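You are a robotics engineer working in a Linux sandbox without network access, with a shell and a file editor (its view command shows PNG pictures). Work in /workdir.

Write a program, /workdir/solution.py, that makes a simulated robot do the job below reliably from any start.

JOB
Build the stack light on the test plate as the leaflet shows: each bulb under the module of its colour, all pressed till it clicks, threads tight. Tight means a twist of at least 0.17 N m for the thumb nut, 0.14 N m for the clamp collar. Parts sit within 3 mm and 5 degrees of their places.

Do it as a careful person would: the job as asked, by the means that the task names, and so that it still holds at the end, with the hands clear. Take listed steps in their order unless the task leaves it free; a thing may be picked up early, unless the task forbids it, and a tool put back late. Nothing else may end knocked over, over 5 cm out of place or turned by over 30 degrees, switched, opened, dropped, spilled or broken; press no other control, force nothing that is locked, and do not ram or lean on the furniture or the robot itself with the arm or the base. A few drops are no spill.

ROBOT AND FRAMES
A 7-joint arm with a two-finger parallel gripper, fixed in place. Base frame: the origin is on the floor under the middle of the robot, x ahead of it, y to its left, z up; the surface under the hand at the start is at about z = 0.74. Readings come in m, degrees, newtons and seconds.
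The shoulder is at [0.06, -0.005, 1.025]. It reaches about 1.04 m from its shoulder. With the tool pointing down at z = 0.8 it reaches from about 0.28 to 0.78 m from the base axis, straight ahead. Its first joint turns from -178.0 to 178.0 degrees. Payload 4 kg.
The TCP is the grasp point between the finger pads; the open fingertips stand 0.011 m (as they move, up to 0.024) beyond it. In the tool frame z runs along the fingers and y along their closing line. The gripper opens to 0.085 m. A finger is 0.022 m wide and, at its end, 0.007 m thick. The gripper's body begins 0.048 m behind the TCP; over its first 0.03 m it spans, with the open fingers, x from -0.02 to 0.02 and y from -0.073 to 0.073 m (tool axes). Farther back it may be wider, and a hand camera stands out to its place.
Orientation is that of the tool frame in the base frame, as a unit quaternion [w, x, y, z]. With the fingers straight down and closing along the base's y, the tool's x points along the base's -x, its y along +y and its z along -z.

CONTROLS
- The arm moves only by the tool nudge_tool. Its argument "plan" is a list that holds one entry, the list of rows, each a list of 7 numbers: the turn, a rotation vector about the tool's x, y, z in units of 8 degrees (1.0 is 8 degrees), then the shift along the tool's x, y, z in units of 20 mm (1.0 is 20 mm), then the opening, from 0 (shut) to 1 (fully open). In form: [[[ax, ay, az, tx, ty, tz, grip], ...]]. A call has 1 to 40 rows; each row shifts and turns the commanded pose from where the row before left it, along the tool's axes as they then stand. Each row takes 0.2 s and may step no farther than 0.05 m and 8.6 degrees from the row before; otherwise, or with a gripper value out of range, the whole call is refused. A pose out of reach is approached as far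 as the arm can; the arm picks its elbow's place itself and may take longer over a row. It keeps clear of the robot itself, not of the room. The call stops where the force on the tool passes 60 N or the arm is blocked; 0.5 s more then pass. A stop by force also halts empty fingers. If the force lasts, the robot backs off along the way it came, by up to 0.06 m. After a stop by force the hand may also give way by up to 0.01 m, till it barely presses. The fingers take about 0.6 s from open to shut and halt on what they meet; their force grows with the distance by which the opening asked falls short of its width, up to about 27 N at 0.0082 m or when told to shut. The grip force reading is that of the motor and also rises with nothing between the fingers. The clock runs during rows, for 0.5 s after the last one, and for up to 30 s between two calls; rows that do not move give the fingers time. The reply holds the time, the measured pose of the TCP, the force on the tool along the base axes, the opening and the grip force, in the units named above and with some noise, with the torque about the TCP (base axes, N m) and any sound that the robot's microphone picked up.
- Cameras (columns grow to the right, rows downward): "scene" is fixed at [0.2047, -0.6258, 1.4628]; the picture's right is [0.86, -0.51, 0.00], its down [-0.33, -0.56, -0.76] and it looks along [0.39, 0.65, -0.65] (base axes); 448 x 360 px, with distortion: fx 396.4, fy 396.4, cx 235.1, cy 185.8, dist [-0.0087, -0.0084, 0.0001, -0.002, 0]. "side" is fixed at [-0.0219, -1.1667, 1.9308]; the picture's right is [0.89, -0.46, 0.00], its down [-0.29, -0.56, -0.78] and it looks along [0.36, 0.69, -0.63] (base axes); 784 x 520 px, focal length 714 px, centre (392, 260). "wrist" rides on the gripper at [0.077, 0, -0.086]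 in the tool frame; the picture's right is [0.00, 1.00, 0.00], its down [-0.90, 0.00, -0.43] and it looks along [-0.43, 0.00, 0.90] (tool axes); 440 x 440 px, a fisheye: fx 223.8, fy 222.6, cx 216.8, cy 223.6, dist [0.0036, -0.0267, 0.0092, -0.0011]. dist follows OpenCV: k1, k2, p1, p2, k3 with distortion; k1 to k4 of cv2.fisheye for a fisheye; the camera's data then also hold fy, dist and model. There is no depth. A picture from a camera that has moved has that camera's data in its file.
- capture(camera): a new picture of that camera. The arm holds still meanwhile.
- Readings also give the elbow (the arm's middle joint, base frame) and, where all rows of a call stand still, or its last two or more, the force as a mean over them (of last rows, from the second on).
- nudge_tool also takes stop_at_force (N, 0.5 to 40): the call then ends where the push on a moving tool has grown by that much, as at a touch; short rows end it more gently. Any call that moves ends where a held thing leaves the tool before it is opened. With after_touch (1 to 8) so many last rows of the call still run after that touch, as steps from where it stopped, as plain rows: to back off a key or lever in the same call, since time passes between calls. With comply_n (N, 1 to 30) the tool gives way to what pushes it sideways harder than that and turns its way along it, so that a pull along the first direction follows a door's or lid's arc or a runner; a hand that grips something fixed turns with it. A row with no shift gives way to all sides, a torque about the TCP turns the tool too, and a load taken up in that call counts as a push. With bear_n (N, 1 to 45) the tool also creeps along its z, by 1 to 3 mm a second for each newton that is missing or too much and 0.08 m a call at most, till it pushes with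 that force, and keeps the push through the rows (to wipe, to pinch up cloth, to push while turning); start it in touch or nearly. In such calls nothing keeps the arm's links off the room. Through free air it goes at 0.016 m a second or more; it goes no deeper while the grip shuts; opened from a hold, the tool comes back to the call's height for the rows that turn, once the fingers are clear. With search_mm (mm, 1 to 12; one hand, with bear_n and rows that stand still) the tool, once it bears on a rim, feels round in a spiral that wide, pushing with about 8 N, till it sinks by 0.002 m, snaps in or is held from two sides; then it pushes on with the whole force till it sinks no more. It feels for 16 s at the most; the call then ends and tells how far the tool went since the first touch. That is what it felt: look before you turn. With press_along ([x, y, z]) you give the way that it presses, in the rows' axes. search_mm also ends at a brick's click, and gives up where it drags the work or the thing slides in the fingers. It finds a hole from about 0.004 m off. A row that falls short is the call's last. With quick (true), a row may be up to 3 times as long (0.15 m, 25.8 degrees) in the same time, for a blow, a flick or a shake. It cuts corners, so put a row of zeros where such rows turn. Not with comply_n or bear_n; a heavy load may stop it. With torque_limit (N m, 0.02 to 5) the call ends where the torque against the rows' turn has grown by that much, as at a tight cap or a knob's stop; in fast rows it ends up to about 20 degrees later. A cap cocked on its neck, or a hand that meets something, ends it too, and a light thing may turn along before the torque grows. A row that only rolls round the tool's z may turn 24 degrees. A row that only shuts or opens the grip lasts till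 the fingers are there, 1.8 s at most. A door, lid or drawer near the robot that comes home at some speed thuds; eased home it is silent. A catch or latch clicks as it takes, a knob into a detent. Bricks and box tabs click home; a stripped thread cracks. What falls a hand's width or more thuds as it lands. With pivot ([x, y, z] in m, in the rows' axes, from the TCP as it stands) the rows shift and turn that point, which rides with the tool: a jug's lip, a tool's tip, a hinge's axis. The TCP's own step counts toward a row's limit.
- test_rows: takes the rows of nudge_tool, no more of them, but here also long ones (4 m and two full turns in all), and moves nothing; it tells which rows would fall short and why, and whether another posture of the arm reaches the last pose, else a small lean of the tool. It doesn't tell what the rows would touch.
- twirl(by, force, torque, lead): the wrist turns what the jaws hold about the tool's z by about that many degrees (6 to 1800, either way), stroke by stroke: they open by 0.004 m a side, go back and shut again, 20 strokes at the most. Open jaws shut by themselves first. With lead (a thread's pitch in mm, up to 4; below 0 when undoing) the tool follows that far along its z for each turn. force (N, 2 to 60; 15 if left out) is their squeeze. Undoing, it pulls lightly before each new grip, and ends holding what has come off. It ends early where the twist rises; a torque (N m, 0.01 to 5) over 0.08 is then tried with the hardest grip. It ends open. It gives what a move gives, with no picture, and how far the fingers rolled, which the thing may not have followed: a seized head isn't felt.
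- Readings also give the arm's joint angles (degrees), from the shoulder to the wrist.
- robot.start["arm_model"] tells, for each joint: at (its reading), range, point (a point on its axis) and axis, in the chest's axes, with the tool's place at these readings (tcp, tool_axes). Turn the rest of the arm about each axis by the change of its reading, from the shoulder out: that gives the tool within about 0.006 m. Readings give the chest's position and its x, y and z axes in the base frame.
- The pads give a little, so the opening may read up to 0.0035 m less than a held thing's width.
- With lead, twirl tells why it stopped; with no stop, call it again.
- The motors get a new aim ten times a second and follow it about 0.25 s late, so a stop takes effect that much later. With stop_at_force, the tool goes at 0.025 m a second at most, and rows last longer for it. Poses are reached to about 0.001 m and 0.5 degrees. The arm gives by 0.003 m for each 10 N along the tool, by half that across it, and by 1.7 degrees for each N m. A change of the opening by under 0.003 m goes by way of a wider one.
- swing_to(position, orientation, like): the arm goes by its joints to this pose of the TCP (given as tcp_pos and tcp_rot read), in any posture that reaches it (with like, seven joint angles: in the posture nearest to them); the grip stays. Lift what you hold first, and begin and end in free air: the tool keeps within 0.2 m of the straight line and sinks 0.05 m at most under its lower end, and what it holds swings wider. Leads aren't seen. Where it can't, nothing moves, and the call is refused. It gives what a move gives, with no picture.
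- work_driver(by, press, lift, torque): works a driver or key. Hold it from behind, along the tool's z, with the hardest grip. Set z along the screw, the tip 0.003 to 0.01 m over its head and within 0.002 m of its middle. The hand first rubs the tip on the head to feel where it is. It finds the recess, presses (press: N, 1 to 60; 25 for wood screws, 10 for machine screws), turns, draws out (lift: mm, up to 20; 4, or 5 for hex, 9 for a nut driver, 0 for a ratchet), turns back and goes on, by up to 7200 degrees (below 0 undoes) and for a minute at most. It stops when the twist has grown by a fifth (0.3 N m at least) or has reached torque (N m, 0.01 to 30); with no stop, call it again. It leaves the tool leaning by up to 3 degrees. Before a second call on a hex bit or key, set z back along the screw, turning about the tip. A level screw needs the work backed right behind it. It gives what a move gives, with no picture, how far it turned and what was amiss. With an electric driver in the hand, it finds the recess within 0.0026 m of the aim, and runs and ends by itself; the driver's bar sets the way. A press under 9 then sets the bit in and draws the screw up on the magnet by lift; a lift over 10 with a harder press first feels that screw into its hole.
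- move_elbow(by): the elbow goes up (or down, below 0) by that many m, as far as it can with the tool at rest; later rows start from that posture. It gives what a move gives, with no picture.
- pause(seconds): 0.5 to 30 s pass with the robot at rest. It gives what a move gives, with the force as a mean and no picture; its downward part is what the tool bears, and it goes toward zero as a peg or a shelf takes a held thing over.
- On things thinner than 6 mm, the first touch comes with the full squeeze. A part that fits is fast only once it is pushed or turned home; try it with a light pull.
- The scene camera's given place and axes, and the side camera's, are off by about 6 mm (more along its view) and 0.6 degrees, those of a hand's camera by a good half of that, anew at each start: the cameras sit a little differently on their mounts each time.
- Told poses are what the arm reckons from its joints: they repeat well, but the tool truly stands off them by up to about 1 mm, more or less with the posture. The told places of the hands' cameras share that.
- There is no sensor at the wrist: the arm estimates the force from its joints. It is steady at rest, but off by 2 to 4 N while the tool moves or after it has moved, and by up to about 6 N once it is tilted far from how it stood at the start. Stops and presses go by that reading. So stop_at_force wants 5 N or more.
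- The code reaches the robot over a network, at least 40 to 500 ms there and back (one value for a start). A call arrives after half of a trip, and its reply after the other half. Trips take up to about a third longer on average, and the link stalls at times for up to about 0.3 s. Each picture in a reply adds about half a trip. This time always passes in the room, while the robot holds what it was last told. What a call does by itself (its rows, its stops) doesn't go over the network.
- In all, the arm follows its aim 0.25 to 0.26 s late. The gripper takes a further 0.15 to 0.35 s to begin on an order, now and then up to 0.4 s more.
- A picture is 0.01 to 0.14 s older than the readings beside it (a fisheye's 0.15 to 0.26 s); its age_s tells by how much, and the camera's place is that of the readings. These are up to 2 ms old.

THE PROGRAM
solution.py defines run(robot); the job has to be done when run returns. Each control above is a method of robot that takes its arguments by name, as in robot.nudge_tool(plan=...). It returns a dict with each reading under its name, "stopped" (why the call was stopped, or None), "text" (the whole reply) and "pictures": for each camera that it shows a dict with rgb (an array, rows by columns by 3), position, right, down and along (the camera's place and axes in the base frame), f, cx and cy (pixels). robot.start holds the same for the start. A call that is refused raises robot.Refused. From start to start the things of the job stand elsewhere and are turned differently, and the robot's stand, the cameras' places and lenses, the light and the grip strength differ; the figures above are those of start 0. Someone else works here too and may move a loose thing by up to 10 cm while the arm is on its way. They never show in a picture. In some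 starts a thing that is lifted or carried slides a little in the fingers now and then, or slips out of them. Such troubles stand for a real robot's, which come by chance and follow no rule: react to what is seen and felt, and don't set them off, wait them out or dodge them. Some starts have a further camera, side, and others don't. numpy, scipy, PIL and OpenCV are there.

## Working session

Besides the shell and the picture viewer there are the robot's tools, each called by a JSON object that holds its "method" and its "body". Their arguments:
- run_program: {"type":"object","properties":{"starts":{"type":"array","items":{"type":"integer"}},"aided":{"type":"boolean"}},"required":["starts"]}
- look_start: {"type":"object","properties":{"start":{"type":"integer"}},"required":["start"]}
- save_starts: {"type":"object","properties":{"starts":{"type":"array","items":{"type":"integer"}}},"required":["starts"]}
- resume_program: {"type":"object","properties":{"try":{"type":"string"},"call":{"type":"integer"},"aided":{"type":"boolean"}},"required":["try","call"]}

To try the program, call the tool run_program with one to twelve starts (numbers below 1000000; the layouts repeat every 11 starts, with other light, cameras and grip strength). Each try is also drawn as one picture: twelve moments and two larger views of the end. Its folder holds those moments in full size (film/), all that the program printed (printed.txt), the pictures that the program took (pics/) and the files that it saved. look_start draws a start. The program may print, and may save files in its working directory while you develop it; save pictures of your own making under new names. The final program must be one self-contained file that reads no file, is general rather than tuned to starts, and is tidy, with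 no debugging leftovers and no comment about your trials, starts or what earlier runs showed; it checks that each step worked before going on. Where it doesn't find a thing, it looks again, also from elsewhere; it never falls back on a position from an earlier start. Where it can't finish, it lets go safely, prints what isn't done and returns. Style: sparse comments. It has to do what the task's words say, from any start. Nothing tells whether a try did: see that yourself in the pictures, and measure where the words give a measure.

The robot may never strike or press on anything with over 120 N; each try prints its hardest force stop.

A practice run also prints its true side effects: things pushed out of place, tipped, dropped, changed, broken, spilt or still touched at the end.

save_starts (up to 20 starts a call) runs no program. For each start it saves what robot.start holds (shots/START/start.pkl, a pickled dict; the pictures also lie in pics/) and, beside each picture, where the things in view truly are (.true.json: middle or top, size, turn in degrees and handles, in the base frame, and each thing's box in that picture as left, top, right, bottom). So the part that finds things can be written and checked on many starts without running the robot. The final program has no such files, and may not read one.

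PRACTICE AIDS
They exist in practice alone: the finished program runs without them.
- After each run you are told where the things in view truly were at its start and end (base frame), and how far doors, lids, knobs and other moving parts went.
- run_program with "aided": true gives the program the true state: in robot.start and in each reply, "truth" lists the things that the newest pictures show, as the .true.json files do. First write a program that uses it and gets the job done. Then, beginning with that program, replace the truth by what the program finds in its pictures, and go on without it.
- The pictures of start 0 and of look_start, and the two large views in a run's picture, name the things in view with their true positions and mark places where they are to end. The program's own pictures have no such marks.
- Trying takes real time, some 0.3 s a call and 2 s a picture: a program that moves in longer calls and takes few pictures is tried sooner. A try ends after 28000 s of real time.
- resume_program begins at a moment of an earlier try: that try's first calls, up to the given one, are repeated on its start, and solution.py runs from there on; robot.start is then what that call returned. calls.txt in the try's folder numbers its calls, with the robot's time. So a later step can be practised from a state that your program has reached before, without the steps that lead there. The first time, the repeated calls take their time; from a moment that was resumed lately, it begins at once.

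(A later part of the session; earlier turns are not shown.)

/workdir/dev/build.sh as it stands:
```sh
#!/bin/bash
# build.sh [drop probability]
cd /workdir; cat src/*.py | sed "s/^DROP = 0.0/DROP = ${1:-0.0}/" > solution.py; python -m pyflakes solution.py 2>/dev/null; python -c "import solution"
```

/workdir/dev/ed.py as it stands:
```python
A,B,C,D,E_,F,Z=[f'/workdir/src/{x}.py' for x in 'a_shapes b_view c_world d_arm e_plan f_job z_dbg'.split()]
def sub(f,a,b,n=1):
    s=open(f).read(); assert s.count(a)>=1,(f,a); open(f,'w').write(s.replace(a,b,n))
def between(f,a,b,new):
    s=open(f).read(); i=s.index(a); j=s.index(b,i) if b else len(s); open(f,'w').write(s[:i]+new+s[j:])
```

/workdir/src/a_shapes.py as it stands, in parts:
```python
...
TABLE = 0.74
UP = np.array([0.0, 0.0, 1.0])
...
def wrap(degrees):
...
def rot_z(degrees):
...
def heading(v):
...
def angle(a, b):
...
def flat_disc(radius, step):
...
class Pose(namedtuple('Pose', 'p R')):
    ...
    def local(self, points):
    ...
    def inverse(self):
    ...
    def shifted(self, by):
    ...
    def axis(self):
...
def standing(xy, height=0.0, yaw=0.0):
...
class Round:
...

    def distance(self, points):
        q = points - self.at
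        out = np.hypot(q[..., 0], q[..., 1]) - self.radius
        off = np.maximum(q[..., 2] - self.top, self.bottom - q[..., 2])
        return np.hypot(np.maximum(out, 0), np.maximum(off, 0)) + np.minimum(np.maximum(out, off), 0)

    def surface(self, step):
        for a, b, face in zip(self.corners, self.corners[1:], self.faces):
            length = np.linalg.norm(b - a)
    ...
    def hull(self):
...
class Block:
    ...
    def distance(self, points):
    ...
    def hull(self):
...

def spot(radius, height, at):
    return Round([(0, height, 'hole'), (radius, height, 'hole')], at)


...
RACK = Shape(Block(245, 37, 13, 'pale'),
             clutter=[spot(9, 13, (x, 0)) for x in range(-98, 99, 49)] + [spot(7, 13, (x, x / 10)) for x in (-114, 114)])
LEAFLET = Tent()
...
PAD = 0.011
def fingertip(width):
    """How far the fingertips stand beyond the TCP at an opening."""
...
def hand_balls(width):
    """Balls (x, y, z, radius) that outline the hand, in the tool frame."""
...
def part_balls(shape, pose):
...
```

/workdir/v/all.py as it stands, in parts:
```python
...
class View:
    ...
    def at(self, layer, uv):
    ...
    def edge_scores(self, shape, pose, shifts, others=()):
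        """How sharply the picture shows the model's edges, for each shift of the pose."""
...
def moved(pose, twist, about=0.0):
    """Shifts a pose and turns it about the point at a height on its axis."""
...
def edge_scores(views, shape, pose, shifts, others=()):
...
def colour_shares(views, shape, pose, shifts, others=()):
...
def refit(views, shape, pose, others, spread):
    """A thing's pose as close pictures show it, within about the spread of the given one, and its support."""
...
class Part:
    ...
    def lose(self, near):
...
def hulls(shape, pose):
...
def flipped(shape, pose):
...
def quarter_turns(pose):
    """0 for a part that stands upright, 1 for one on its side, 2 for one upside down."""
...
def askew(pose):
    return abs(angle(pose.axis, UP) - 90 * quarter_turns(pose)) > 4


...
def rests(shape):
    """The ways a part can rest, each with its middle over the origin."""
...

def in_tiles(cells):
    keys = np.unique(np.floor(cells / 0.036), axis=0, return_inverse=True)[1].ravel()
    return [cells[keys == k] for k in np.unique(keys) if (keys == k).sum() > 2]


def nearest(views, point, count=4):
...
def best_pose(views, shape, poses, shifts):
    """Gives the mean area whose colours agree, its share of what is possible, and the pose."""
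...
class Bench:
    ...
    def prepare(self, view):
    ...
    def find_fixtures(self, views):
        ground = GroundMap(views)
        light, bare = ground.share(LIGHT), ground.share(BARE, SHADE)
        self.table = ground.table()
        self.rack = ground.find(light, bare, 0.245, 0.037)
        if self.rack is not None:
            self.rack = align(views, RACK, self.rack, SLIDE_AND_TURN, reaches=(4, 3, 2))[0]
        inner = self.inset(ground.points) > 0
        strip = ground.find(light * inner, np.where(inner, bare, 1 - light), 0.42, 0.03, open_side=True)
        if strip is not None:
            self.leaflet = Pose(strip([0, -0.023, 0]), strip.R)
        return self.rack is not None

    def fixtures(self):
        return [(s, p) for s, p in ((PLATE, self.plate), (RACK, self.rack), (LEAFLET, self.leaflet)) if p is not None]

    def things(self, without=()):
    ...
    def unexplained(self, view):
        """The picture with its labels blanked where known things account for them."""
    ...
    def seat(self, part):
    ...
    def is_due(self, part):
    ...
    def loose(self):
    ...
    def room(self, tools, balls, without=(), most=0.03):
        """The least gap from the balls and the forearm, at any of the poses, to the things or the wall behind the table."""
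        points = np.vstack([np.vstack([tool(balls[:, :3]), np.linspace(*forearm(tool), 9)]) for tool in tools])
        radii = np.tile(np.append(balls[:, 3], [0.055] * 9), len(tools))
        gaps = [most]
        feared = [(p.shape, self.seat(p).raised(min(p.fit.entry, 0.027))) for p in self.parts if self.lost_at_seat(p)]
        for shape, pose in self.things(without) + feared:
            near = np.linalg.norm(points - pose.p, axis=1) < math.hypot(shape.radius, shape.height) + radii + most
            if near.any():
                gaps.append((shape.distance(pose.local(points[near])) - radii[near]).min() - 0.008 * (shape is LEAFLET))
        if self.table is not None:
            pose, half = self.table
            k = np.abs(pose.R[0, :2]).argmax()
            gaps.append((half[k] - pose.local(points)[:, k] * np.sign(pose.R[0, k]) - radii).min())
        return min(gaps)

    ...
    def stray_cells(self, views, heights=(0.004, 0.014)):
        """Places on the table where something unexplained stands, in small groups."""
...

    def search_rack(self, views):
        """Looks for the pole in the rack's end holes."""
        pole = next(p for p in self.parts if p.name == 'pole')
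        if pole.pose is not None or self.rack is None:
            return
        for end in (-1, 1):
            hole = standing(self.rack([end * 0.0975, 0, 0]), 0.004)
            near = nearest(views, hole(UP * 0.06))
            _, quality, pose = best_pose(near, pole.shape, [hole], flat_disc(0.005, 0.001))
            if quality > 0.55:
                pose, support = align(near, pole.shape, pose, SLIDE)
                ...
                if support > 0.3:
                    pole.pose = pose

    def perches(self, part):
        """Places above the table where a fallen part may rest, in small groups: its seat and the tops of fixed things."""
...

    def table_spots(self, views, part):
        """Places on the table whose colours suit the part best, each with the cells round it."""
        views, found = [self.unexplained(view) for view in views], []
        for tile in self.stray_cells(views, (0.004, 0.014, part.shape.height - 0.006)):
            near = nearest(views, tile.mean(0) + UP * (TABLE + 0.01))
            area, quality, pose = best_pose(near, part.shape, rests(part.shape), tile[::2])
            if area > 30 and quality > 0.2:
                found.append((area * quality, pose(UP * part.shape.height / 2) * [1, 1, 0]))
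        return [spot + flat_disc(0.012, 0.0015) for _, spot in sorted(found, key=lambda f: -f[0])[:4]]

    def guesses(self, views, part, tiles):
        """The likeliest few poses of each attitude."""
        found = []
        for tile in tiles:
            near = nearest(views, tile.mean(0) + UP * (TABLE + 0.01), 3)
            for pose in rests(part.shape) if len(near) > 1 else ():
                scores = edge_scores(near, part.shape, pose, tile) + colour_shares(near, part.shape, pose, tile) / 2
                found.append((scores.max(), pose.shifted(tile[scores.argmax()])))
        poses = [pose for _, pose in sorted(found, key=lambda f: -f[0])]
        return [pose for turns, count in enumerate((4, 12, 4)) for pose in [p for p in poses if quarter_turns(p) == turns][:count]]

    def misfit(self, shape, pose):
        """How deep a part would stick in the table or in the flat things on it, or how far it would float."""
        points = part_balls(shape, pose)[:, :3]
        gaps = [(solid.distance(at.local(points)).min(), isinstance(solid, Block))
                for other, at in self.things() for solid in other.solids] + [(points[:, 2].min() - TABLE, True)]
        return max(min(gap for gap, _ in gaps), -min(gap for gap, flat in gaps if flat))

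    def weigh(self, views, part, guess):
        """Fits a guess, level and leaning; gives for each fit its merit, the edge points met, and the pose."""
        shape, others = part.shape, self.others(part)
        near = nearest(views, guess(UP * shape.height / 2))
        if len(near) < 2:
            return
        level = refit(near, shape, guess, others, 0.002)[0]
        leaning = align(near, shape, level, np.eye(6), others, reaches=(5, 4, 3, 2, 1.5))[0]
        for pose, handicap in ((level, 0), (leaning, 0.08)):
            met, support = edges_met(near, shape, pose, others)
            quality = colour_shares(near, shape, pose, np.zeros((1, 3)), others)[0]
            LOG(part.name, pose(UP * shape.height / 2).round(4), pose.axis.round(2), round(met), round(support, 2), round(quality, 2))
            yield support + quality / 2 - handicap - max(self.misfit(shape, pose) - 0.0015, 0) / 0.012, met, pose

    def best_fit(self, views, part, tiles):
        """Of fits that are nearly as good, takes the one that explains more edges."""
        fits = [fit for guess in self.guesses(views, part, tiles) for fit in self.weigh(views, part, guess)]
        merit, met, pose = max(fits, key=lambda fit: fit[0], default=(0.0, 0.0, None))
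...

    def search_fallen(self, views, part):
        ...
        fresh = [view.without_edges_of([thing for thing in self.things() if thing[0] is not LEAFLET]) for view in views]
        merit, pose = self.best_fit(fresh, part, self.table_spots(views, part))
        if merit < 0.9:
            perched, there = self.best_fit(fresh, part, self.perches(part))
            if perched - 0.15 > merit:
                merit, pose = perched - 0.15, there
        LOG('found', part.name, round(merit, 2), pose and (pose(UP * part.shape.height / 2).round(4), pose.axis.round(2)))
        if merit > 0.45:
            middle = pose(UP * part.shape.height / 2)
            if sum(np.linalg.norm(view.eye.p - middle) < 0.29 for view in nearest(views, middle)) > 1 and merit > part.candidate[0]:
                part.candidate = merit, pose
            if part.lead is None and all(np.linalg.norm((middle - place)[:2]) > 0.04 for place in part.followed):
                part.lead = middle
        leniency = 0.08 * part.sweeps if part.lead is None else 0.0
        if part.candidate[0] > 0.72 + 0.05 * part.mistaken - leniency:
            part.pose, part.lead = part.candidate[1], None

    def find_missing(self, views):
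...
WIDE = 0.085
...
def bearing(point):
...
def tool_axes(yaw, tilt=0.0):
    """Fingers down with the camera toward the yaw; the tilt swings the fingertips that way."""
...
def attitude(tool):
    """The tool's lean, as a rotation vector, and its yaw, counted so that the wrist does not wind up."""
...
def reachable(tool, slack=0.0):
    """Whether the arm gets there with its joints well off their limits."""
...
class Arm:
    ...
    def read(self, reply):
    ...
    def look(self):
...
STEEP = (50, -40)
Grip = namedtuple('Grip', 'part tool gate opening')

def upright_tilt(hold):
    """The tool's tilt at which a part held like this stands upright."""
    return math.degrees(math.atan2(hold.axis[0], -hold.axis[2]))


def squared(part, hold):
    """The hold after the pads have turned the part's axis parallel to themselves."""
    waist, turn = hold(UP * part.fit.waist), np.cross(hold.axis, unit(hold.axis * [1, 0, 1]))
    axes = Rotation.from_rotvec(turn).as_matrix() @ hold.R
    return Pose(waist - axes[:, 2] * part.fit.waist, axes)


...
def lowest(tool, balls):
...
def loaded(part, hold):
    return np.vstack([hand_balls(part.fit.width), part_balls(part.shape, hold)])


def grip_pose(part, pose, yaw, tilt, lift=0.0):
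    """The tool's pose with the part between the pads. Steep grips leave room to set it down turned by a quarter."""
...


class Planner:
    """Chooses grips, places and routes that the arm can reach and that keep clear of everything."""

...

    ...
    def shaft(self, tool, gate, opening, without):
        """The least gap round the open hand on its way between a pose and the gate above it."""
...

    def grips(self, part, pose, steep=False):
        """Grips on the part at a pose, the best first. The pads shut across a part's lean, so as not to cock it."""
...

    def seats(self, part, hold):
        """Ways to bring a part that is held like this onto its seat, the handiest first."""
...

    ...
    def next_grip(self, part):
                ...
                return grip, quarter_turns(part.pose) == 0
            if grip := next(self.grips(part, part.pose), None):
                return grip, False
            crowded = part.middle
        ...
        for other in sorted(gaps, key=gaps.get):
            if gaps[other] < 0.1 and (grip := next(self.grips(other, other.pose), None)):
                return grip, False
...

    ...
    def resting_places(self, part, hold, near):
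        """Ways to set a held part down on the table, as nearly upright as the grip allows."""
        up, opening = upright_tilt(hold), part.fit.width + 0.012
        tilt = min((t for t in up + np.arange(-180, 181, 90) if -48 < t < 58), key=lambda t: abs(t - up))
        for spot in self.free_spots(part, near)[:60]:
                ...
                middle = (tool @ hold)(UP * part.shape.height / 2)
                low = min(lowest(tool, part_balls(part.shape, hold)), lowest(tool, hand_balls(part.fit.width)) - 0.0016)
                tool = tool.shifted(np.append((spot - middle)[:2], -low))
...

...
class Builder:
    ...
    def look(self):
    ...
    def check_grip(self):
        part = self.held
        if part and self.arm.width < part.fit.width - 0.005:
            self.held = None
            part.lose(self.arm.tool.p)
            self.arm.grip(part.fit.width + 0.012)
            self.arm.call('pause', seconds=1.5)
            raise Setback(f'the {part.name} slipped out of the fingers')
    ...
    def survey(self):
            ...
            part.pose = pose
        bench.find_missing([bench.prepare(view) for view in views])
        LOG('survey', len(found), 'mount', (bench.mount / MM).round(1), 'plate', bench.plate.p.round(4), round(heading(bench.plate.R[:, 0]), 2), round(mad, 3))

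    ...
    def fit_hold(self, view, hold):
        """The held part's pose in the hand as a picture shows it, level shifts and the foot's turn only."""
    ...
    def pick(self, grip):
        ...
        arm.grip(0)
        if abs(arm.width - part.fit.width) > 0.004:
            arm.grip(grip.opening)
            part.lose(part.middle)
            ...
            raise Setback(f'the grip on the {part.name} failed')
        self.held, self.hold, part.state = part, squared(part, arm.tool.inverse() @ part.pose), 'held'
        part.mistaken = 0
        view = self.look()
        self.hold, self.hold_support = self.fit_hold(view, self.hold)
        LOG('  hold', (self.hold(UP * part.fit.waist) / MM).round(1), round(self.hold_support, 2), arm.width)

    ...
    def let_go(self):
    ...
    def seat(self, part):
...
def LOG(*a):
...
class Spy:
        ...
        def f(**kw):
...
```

View /workdir/v/a.png

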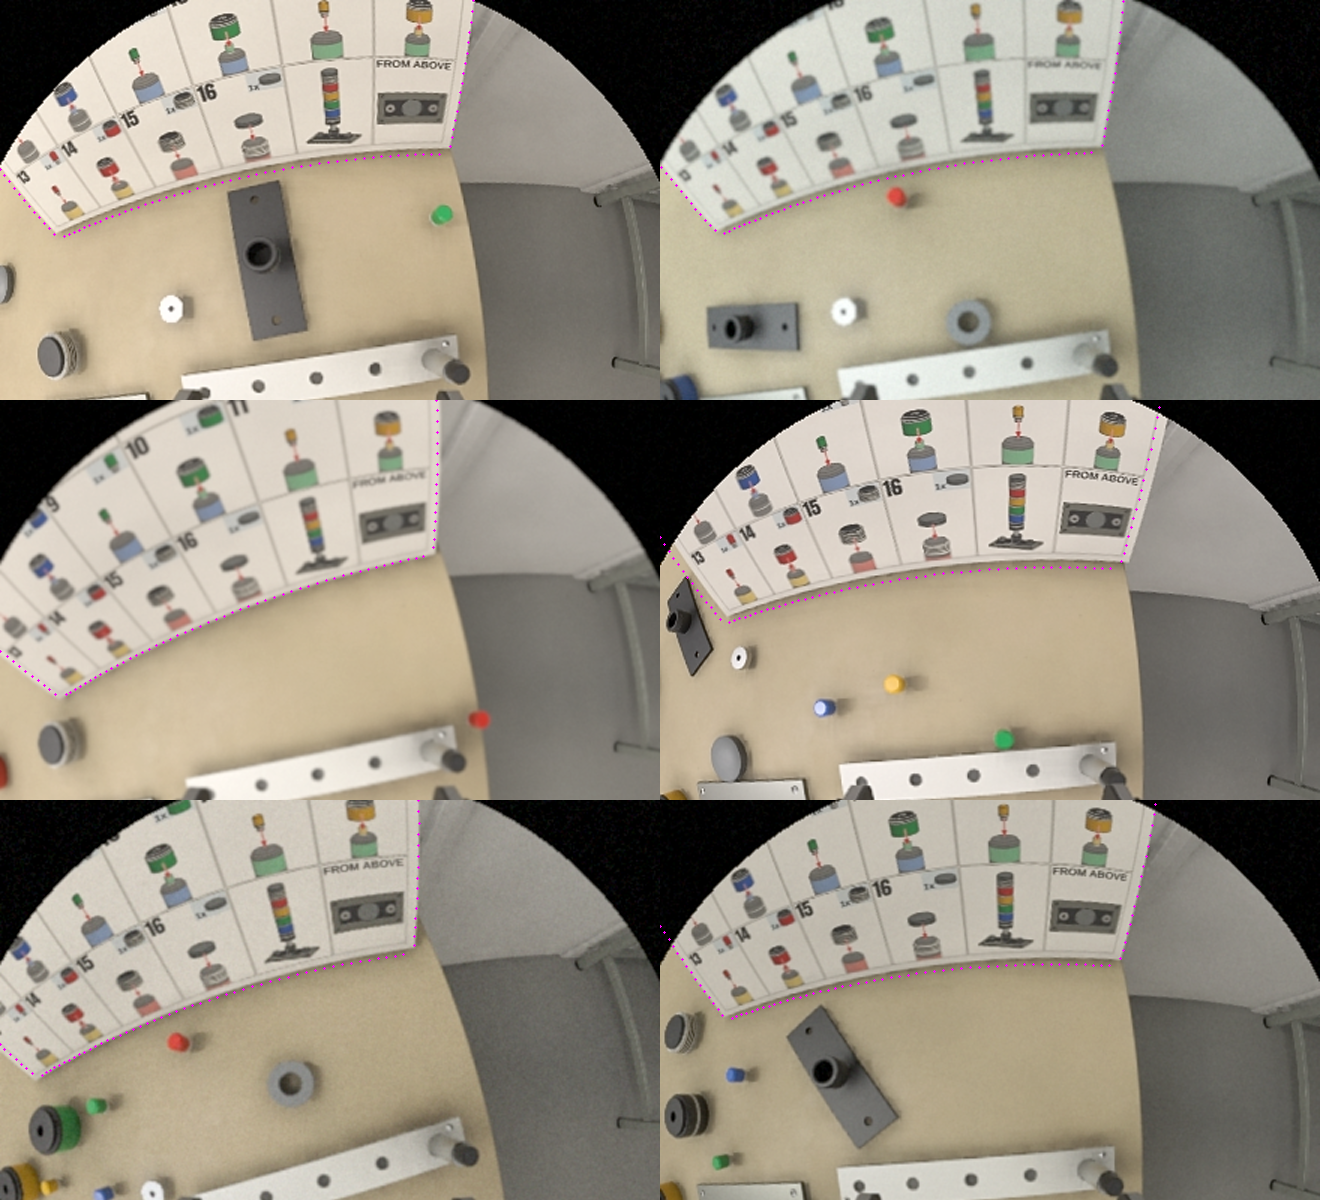

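```bash
cd /workdir && python - <<'E'
exec(open('dev/ed.py').read())
between(A,"""    def distance(self, points):
        end = np.abs""","def spot(",'''    def distance(self, points):
        """Errs on the safe side, more so higher up."""
        end = np.abs(points[..., 0]) - 0.22
        slope = np.maximum((np.abs(points[..., 1] - 0.15) - 0.152) * 0.891 + points[..., 2] * 0.454, points[..., 2] - 0.27)
        return np.hypot(np.maximum(end, 0), np.maximum(slope, 0)) + np.minimum(np.maximum(end, slope), 0)


''')
sub(C,"radii[near]).min() - 0.008 * (shape is LEAFLET))","radii[near]).min())")
sub(C,"Pose(strip([0, -0.023, 0]), strip.R)","Pose(strip([0, -0.018, 0]), strip.R)")
sub(C,"""    def fixtures(self):
""","""    def refit_fixtures(self, views):
        others = self.others(None)
        if self.rack is not None:
            self.rack = refit(nearest(views, self.rack.p, 5), RACK, self.rack, others, 0.005)[0]
        if self.leaflet is not None:
            self.leaflet = refit(nearest(views, self.leaflet.p, 6), LEAFLET, self.leaflet, others, 0.005)[0]

    def fixtures(self):
""")
sub(C,"""1 - light), 0.42, 0.03, open_side=True)
        if strip is not None:
            self.leaflet = Pose(strip([0, -0.018, 0]), strip.R)
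        return self.rack is not None
""","""1 - light), 0.42, 0.03, open_side=True)
        if strip is not None:
            self.leaflet = Pose(strip([0, -0.018, 0]), strip.R)
""")
sub(F,"""        bench.find_missing([bench.prepare(view) for view in views])
""","""        bench.refit_fixtures([bench.prepare(view) for view in views])
        bench.find_missing(views)
""")
sub(C,"""    return abs(angle(pose.axis, UP) - 90 * quarter_turns(pose)) > 4
""","""    return abs(angle(pose.axis, UP) - 90 * quarter_turns(pose)) > (10 if quarter_turns(pose) == 1 else 4)
""")
sub(C,"""def in_tiles(cells):""",'''def leans(shape):
    """The ways a part can lean in a socket or on a post: about its lower end if it is slim, else about its middle."""
    pivot = 0.0 if shape.height > 3 * shape.radius else shape.height / 2
    turns = flat_disc(0.5, 0.0035 / max(shape.height - pivot, shape.radius))
    return [moved(standing((0, 0)), np.append(np.zeros(3), turn), pivot) for turn in turns]


def in_tiles(cells):''')
sub(C,"""        for end in (-1, 1):
            hole = standing(self.rack([end * 0.0975, 0, 0]), 0.004)
            near""","""        for hole in self.rack_holes():
            near""")
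sub(C,"""    def search_rack(self, views):
        \"\"\"Looks for the pole in the rack's end holes.\"\"\"
        pole = next(p for p in self.parts if p.name == 'pole')
        if pole.pose is not None or self.rack is None:
            return
""","""    def rack_holes(self):
        return [] if self.rack is None else [standing(self.rack([x, 0, 0]), 0.004) for x in (-0.0975, 0.0975)]

    def search_rack(self, views):
        \"\"\"Looks for the pole in the rack's end holes.\"\"\"
        pole = next(p for p in self.parts if p.name == 'pole')
        if pole.pose is not None:
            return
""")
between(C,"    def perches(self, part):","    def misfit",'''    def table_spots(self, views, part):
        """Places on the table whose colours suit the part best, each as cells and the poses to try in them."""
        views, poses, found = [self.unexplained(view) for view in views], rests(part.shape), []
        for tile in self.stray_cells(views, (0.004, 0.014, part.shape.height - 0.006)):
            near = nearest(views, tile.mean(0) + UP * (TABLE + 0.01))
            area, quality, pose = best_pose(near, part.shape, poses, tile[::2])
            if area > 30 and quality > 0.2:
                found.append((area * quality, pose(UP * part.shape.height / 2) * [1, 1, 0]))
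        return [(spot + flat_disc(0.012, 0.0015), poses) for _, spot in sorted(found, key=lambda f: -f[0])[:4]]

    def sockets(self, part):
        """Places where a fallen part may be caught: its seat, and for the pole the rack."""
        shape, spans = part.shape, []
        if self.is_due(part):
            spans.append((self.seat(part).p, -0.006 if part.thread else 0, part.fit.entry + 0.003))
        if part.name == 'pole':
            spans += [(hole.p, 0, 0.011) for hole in self.rack_holes()]
        poses = leans(shape) + [flipped(shape, standing((0, 0)))] if shape.round else rests(shape)
        return [(base + UP * (np.arange(low, high, 0.001)[:, None] - TABLE), poses) for base, low, high in spans]

    def perches(self, part):
        """Places on the tops of fixed things where a fallen part may rest."""
        fixed = [thing for thing in self.things(self.loose()) if thing[0] is not LEAFLET]
        solids = [(solid, pose) for shape, pose in fixed for solid in shape.solids if solid.radius > 0.01]
        tiles = []
        for solid, pose in solids:
            cells = flat_disc(solid.radius + 0.003, 0.0015) + UP * solid.top
            cells = pose(cells[solid.distance(cells) < 0.003])
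            covered = np.any([other.distance(at.local(cells + UP * 0.003)) < 0.002 for other, at in solids], 0)
            tiles += in_tiles(cells[~covered] - UP * TABLE)
        return [(tile, rests(part.shape)) for tile in tiles]

    def guesses(self, views, part, places):
        """The likeliest few poses of each attitude."""
        found = []
        for tile, poses in places:
            near = nearest(views, tile.mean(0) + UP * (TABLE + 0.01), 3)
            for pose in poses if len(near) > 1 else ():
                scores = edge_scores(near, part.shape, pose, tile) + colour_shares(near, part.shape, pose, tile) / 2
                found.append((scores.max(), pose.shifted(tile[scores.argmax()])))
        poses = [pose for _, pose in sorted(found, key=lambda f: -f[0])]
        return [pose for turns, count in enumerate((5, 12, 4)) for pose in [p for p in poses if quarter_turns(p) == turns][:count]]

''')
sub(C,"""        for pose, handicap in ((level, 0), (leaning, 0.08)):
""","""        for pose, handicap in ((level, 0.08 * askew(level)), (leaning, 0.08)):
""")
sub(C,"def best_fit(self, views, part, tiles):","def best_fit(self, views, part, places):")
sub(C,"self.guesses(views, part, tiles) for fit","self.guesses(views, part, places) for fit")
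between(C,"        merit, pose = self.best_fit(fresh, part, self.table_spots","            if part.lead is None and all(",'''        merit, pose = self.best_fit(fresh, part, self.table_spots(views, part))
        for places, handicap in ((self.sockets, 0.05), (self.perches, 0.15)):
            if merit < 0.9:
                score, there = self.best_fit(fresh, part, places(part))
                if score - handicap > merit:
                    merit, pose = score - handicap, there
        LOG('found', part.name, round(merit, 2), pose and (pose(UP * part.shape.height / 2).round(4), pose.axis.round(2)))
        if merit > 0.45:
            middle = pose(UP * part.shape.height / 2)
            if sum(np.linalg.norm(view.eye.p - middle) < 0.29 for view in nearest(views, middle)) < 2:
                merit = min(merit - 0.2, 0.7)
            if merit > part.candidate[0]:
                part.candidate = merit, pose
''')
# planner
sub(E_,'''def upright_tilt(hold):
    """The tool's tilt at which a part held like this stands upright."""
    return math.degrees(math.atan2(hold.axis[0], -hold.axis[2]))
''','''def endwise(hold):
    return abs(hold.axis[1]) > 0.8


def held_width(part, hold):
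    return part.shape.height if endwise(hold) else part.fit.width


def upright_tilt(hold):
    """The tool's tilt at which a part held like this stands upright."""
    return 0.0 if endwise(hold) else math.degrees(math.atan2(hold.axis[0], -hold.axis[2]))
''')
sub(E_,'''parallel to themselves."""
''','''parallel to themselves."""
    if endwise(hold):
        return hold
''')
sub(E_,"np.vstack([hand_balls(part.fit.width), part_balls(part.shape, hold)])","np.vstack([hand_balls(held_width(part, hold)), part_balls(part.shape, hold)])")
between(E_,"def grip_pose(","class Planner:",'''def grip_pose(part, pose, yaw, tilt):
    """The tool's pose with the part between the pads. Steep grips leave room to set it down turned by a quarter."""
    fit, axes, short = part.fit, tool_axes(yaw, tilt), part.shape.height < 0.02
    dip, span = PAD * abs(math.sin(math.radians(tilt))), PAD * math.cos(math.radians(tilt))
    past_axis, hold = min(fit.width / 2 - 0.002, PAD), Pose(pose.p, axes).inverse() @ pose
    if quarter_turns(pose) == 1:
        along = part.shape.height / 2 if endwise(hold) else fit.waist
        if tilt in STEEP:
            along = span + (-0.001 if short else max(0.0025, fit.waist - 0.0125))
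        tips = pose(UP * along) + UP * (dip - past_axis)
    else:
        waist = fit.waist if quarter_turns(pose) == 0 else part.shape.height - fit.waist
        height = fit.tip if quarter_turns(pose) == 0 else max(0.0025, waist - 0.0125)
        ahead = (0.016 if short else past_axis) - span if tilt in STEEP else 0.004 * min(abs(tilt) / 20, 1)
        tips = pose(UP * fit.waist) + UP * (height - waist + dip) + rot_z(yaw)[:, 0] * ahead * np.sign(tilt)
    return Pose(tips - axes[:, 2] * fingertip(held_width(part, hold)), axes)


def grip_choices(part, pose, steep, makeshift):
    """Yields grips as (cost, yaw, tilt, shift). The pads shut across a part's lean, so as not to cock it.
    Makeshift grips, off the middle or from end to end, only serve to get a part out of a corner."""
    ahead, lying = bearing(pose.p), quarter_turns(pose) == 1
    yaws = heading(-pose.axis) + np.arange(0, 360, 90 if makeshift else 180) if lying else ahead + np.arange(-135, 136, 15)
    tilts = STEEP if steep else (0, 8, 15, 22, 28, 36, 44, -10, -20)
    lifts = (0.0, 0.004) if quarter_turns(pose) == 0 and part.fit.tip > 0.01 else (0.0,)
    for yaw, tilt in zip(yaws, tilts) if lying and steep else itertools.product(yaws, tilts):
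        along, across = rot_z(yaw).T[:2]
        slides = (0.0, -0.006, 0.006, -0.011, 0.011)[:1 if not makeshift else 5 if abs(pose.axis @ along) > 0.8 else 3]
        for lift, slide in itertools.product(lifts, slides) if abs(wrap(yaw - ahead)) < 140 else ():
            cost = abs(tilt) / 12 + abs(wrap(yaw - ahead)) / 120 + 10 * abs(pose.axis @ across) + lift / 0.005 + abs(slide) / 0.0015
            yield cost, yaw, tilt, UP * lift + along * slide


''')
between(E_,"    def grips(self, part, pose, steep=False):","    def seats(",'''    def grips(self, part, pose, steep=False, makeshift=False):
        """Grips on the part at a pose, the best first."""
        choices = list(itertools.product(grip_choices(part, pose, steep, makeshift), (0.016, 0.008)))
        queue = [(choice[0] + (0.016 - spare) / 0.012, i, None) for i, (choice, spare) in enumerate(choices)]
        heapq.heapify(queue)
        while queue:
            cost, i, grip = heapq.heappop(queue)
            if grip:
                yield grip
                continue
            (_, yaw, tilt, shift), spare = choices[i]
            tool = grip_pose(part, pose, yaw, tilt).shifted(shift)
            hold = tool.inverse() @ pose
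            opening = min(held_width(part, hold) + spare, WIDE)
            if not reachable(tool) or self.bench.room([tool], hand_balls(opening), [part], 0.003) < 0.0025:
                continue
            top = max(hull[:, 2].max() for hull in hulls(part.shape, pose)) - TABLE
            gate = self.gate(tool, hand_balls(opening), [part], top + 0.016 - lowest(tool, hand_balls(opening)))
            room = self.shaft(tool, gate, opening, [part])
            if room >= 0.0025 and self.gate(tool, loaded(part, hold), [part]):
                heapq.heappush(queue, (cost + (0.01 - room) / 0.004, i, Grip(part, tool, gate, opening)))

''')
sub(E_,"""            if grip := next(self.grips(part, part.pose), None):
""","""            if grip := next(self.grips(part, part.pose, makeshift=True), None):
""")
sub(E_,"(grip := next(self.grips(other, other.pose), None))","(grip := next(self.grips(other, other.pose, makeshift=True), None))")
sub(E_,"""        up, opening = upright_tilt(hold), part.fit.width + 0.012
""","""        up, width = upright_tilt(hold), held_width(part, hold)
        opening = min(width + 0.012, WIDE)
""")
sub(E_,"lowest(tool, hand_balls(part.fit.width)) - 0.0016)","lowest(tool, hand_balls(width)) - 0.0016)")
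sub(F,"""        if part and self.arm.width < part.fit.width - 0.005:
            self.held = None
            part.lose(self.arm.tool.p)
            self.arm.grip(part.fit.width + 0.012)
""","""        if part and self.arm.width < held_width(part, self.hold) - 0.005:
            self.let_go()
            part.lose(self.arm.tool.p)
""")
sub(F,"""        if abs(arm.width - part.fit.width) > 0.004:
""","""        hold = squared(part, arm.tool.inverse() @ part.pose)
        if abs(arm.width - held_width(part, hold)) > 0.004:
""")
sub(F,"""        self.held, self.hold, part.state = part, squared(part, arm.tool.inverse() @ part.pose), 'held'
        part.mistaken = 0
        view = self.look()
        self.hold, self.hold_support = self.fit_hold(view, self.hold)
""","""        self.held, self.hold, part.state, part.mistaken = part, hold, 'held', 0
        self.hold, self.hold_support = self.fit_hold(self.look(), hold)
""")
sub(F,"""        self.arm.grip(part.fit.width + 0.012)
        part.pose, part.state = self.arm.tool @ self.hold, 'loose'""","""        self.arm.grip(min(held_width(part, self.hold) + 0.012, WIDE))
        part.pose, part.state = self.arm.tool @ self.hold, 'loose'""")
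E
dev/build.sh; cat dev/t9.py | head -40; (python dev/f1.py 023_start64 > v/o1.txt; python dev/f1.py 021_start53 > v/o2.txt) & python dev/f1.py 023_start61 121,133 ; python dev/f1.py 023_start56 252,264;  wait; cat v/o1.txt v/o2.txt
```

```text
exec(open('dev/lib.py').read())
import os
def bench_of(run):
    f=f'v/bench_{run}.pkl'
    if not os.path.exists(f):
        global LOG; LOG=lambda *a:None
        V=load(run,3,26); b=Bench()
        for v in V: b.prepare(v)
        b.find_plate(V); b.mount,(b.plate,),mad=calibrate(V,[(PLATE,b.plate)],b.mount)
        for v in V: b.prepare(v)
        b.find_fixtures(V); b.find_missing(V); T=full_truth(V)
        for p,t in zip(b.parts,T):
            if p.pose is None: p.pose=true_pose(p.name,t)
        pickle.dump((tuple(b.plate),tuple(b.rack),tuple(b.leaflet),(tuple(b.table[0]),b.table[1]),[tuple(p.pose) for p in b.parts],b.mount,b.tint),open(f,'wb'))
    d=pickle.load(open(f,'rb')); b=Bench(); b.plate,b.rack,b.leaflet=[Pose(*x) for x in d[:3]]; b.table=(Pose(*d[3][0]),d[3][1]); b.mount,b.tint=d[5:]
    for p,x in zip(b.parts,d[4]): p.pose=Pose(*x)
    return b
def desc(g): 
    lean,yaw=attitude(g.tool); return f"tw{twist_of(g.tool):.0f} t{math.degrees(math.asin(g.tool.R[2,0])):.0f}"+(' narrow' if g.opening-g.part.fit.width<.01 else '')
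def dry(b,verbose=True):
    P=Planner(b); here=Pose(b.plate.p+UP*.1,tool_axes(0)); out=[]
    for part in b.parts:
        for k in range(9):
            t=time.time()
            g,final=P.next_grip(part); q=g.part
            r1=P.route(here,g.gate,hand_balls(g.opening)); hold=g.tool.inverse()@q.pose; q.state='held'
            up=P.gate(g.tool,loaded(q,hold))
            if final: s=next(P.seats(q,hold))
            else: s=next((s for s in P.resting_places(q,hold,up.p) if q is not part or P.useful_grip(q,s.tool@hold)),None)
            r2=P.route(up,s.gate,loaded(q,hold)); q.pose=s.tool@hold; q.state='seated' if final else 'loose'
            if final and q.thread: q.pose=q.pose.raised(-q.thread.length)
            here=P.gate(s.tool,hand_balls(s.opening))
            out.append(f"{'' if final else 'MOVE '}{q.name}[{desc(g)}>{desc(s)} r{len(r1)}{len(r2)} {time.time()-t:.1f}s]"+('' if here else ' NOGATE'))
            here=here or s.gate
            if final: break
        else: out.append('FAIL')
    return out
if __name__=='__main__':
  for run in (RUNS[int(sys.argv[1]):11:2] if sys.argv[1].isdigit() else sys.argv[1:]):
    print(run,' '.join(dry(bench_of(run))))
start61 121 pole 0.37 - [0.558 0.104 0.763] tilt 90/90 err 1079 WRONG 45s
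start61 133 pole 0.31 - [ 0.594 -0.195  0.789] tilt 35/90 err 916 WRONG 127s
start56 252 pole 0.34 - [0.535 0.058 0.763] tilt 90/90 err 820 WRONG 56s
start56 264 pole 0.31 - [ 0.593 -0.256  0.762] tilt 90/90 err 882 WRONG 112s
start64 45 foot 1.08 ok [0.666 0.137 0.756] tilt 0/0 err 1 14s
start64 156 pole 0.73 ok [0.561 0.16  0.809] tilt 21/20 err 1 86s
start64 170 pole 0.65 lead [0.561 0.16  0.809] tilt 20/20 err 1 128s
start64 185 pole 0.28 - [ 0.617 -0.145  0.762] tilt 90/20 err 312 WRONG 109s
start64 201 pole 0.66 lead [0.56  0.16  0.809] tilt 21/20 err 1 121s
start64 215 pole 0.69 lead [0.561 0.16  0.809] tilt 20/20 err 1 112sTraceback (most recent call last):
  File "/workdir/dev/f1.py", line 32, in <module>
    if len(sys.argv)<3 or m.group(1) in sys.argv[2].split(','): case(run,int(m.group(1)),m.group(2),len(sys.argv)>3)
                                                                ~~~~^^^^^^^^^^^^^^^^^^^^^^^^^^^^^^^^^^^^^^^^^^^^^^^^
  File "/workdir/dev/f1.py", line 15, in case
    V=[view_at(run,j,b) for j in idx]
       ~~~~~~~^^^^^^^^^
  File "<string>", line 47, in view_at
KeyError: 'wrist'
```

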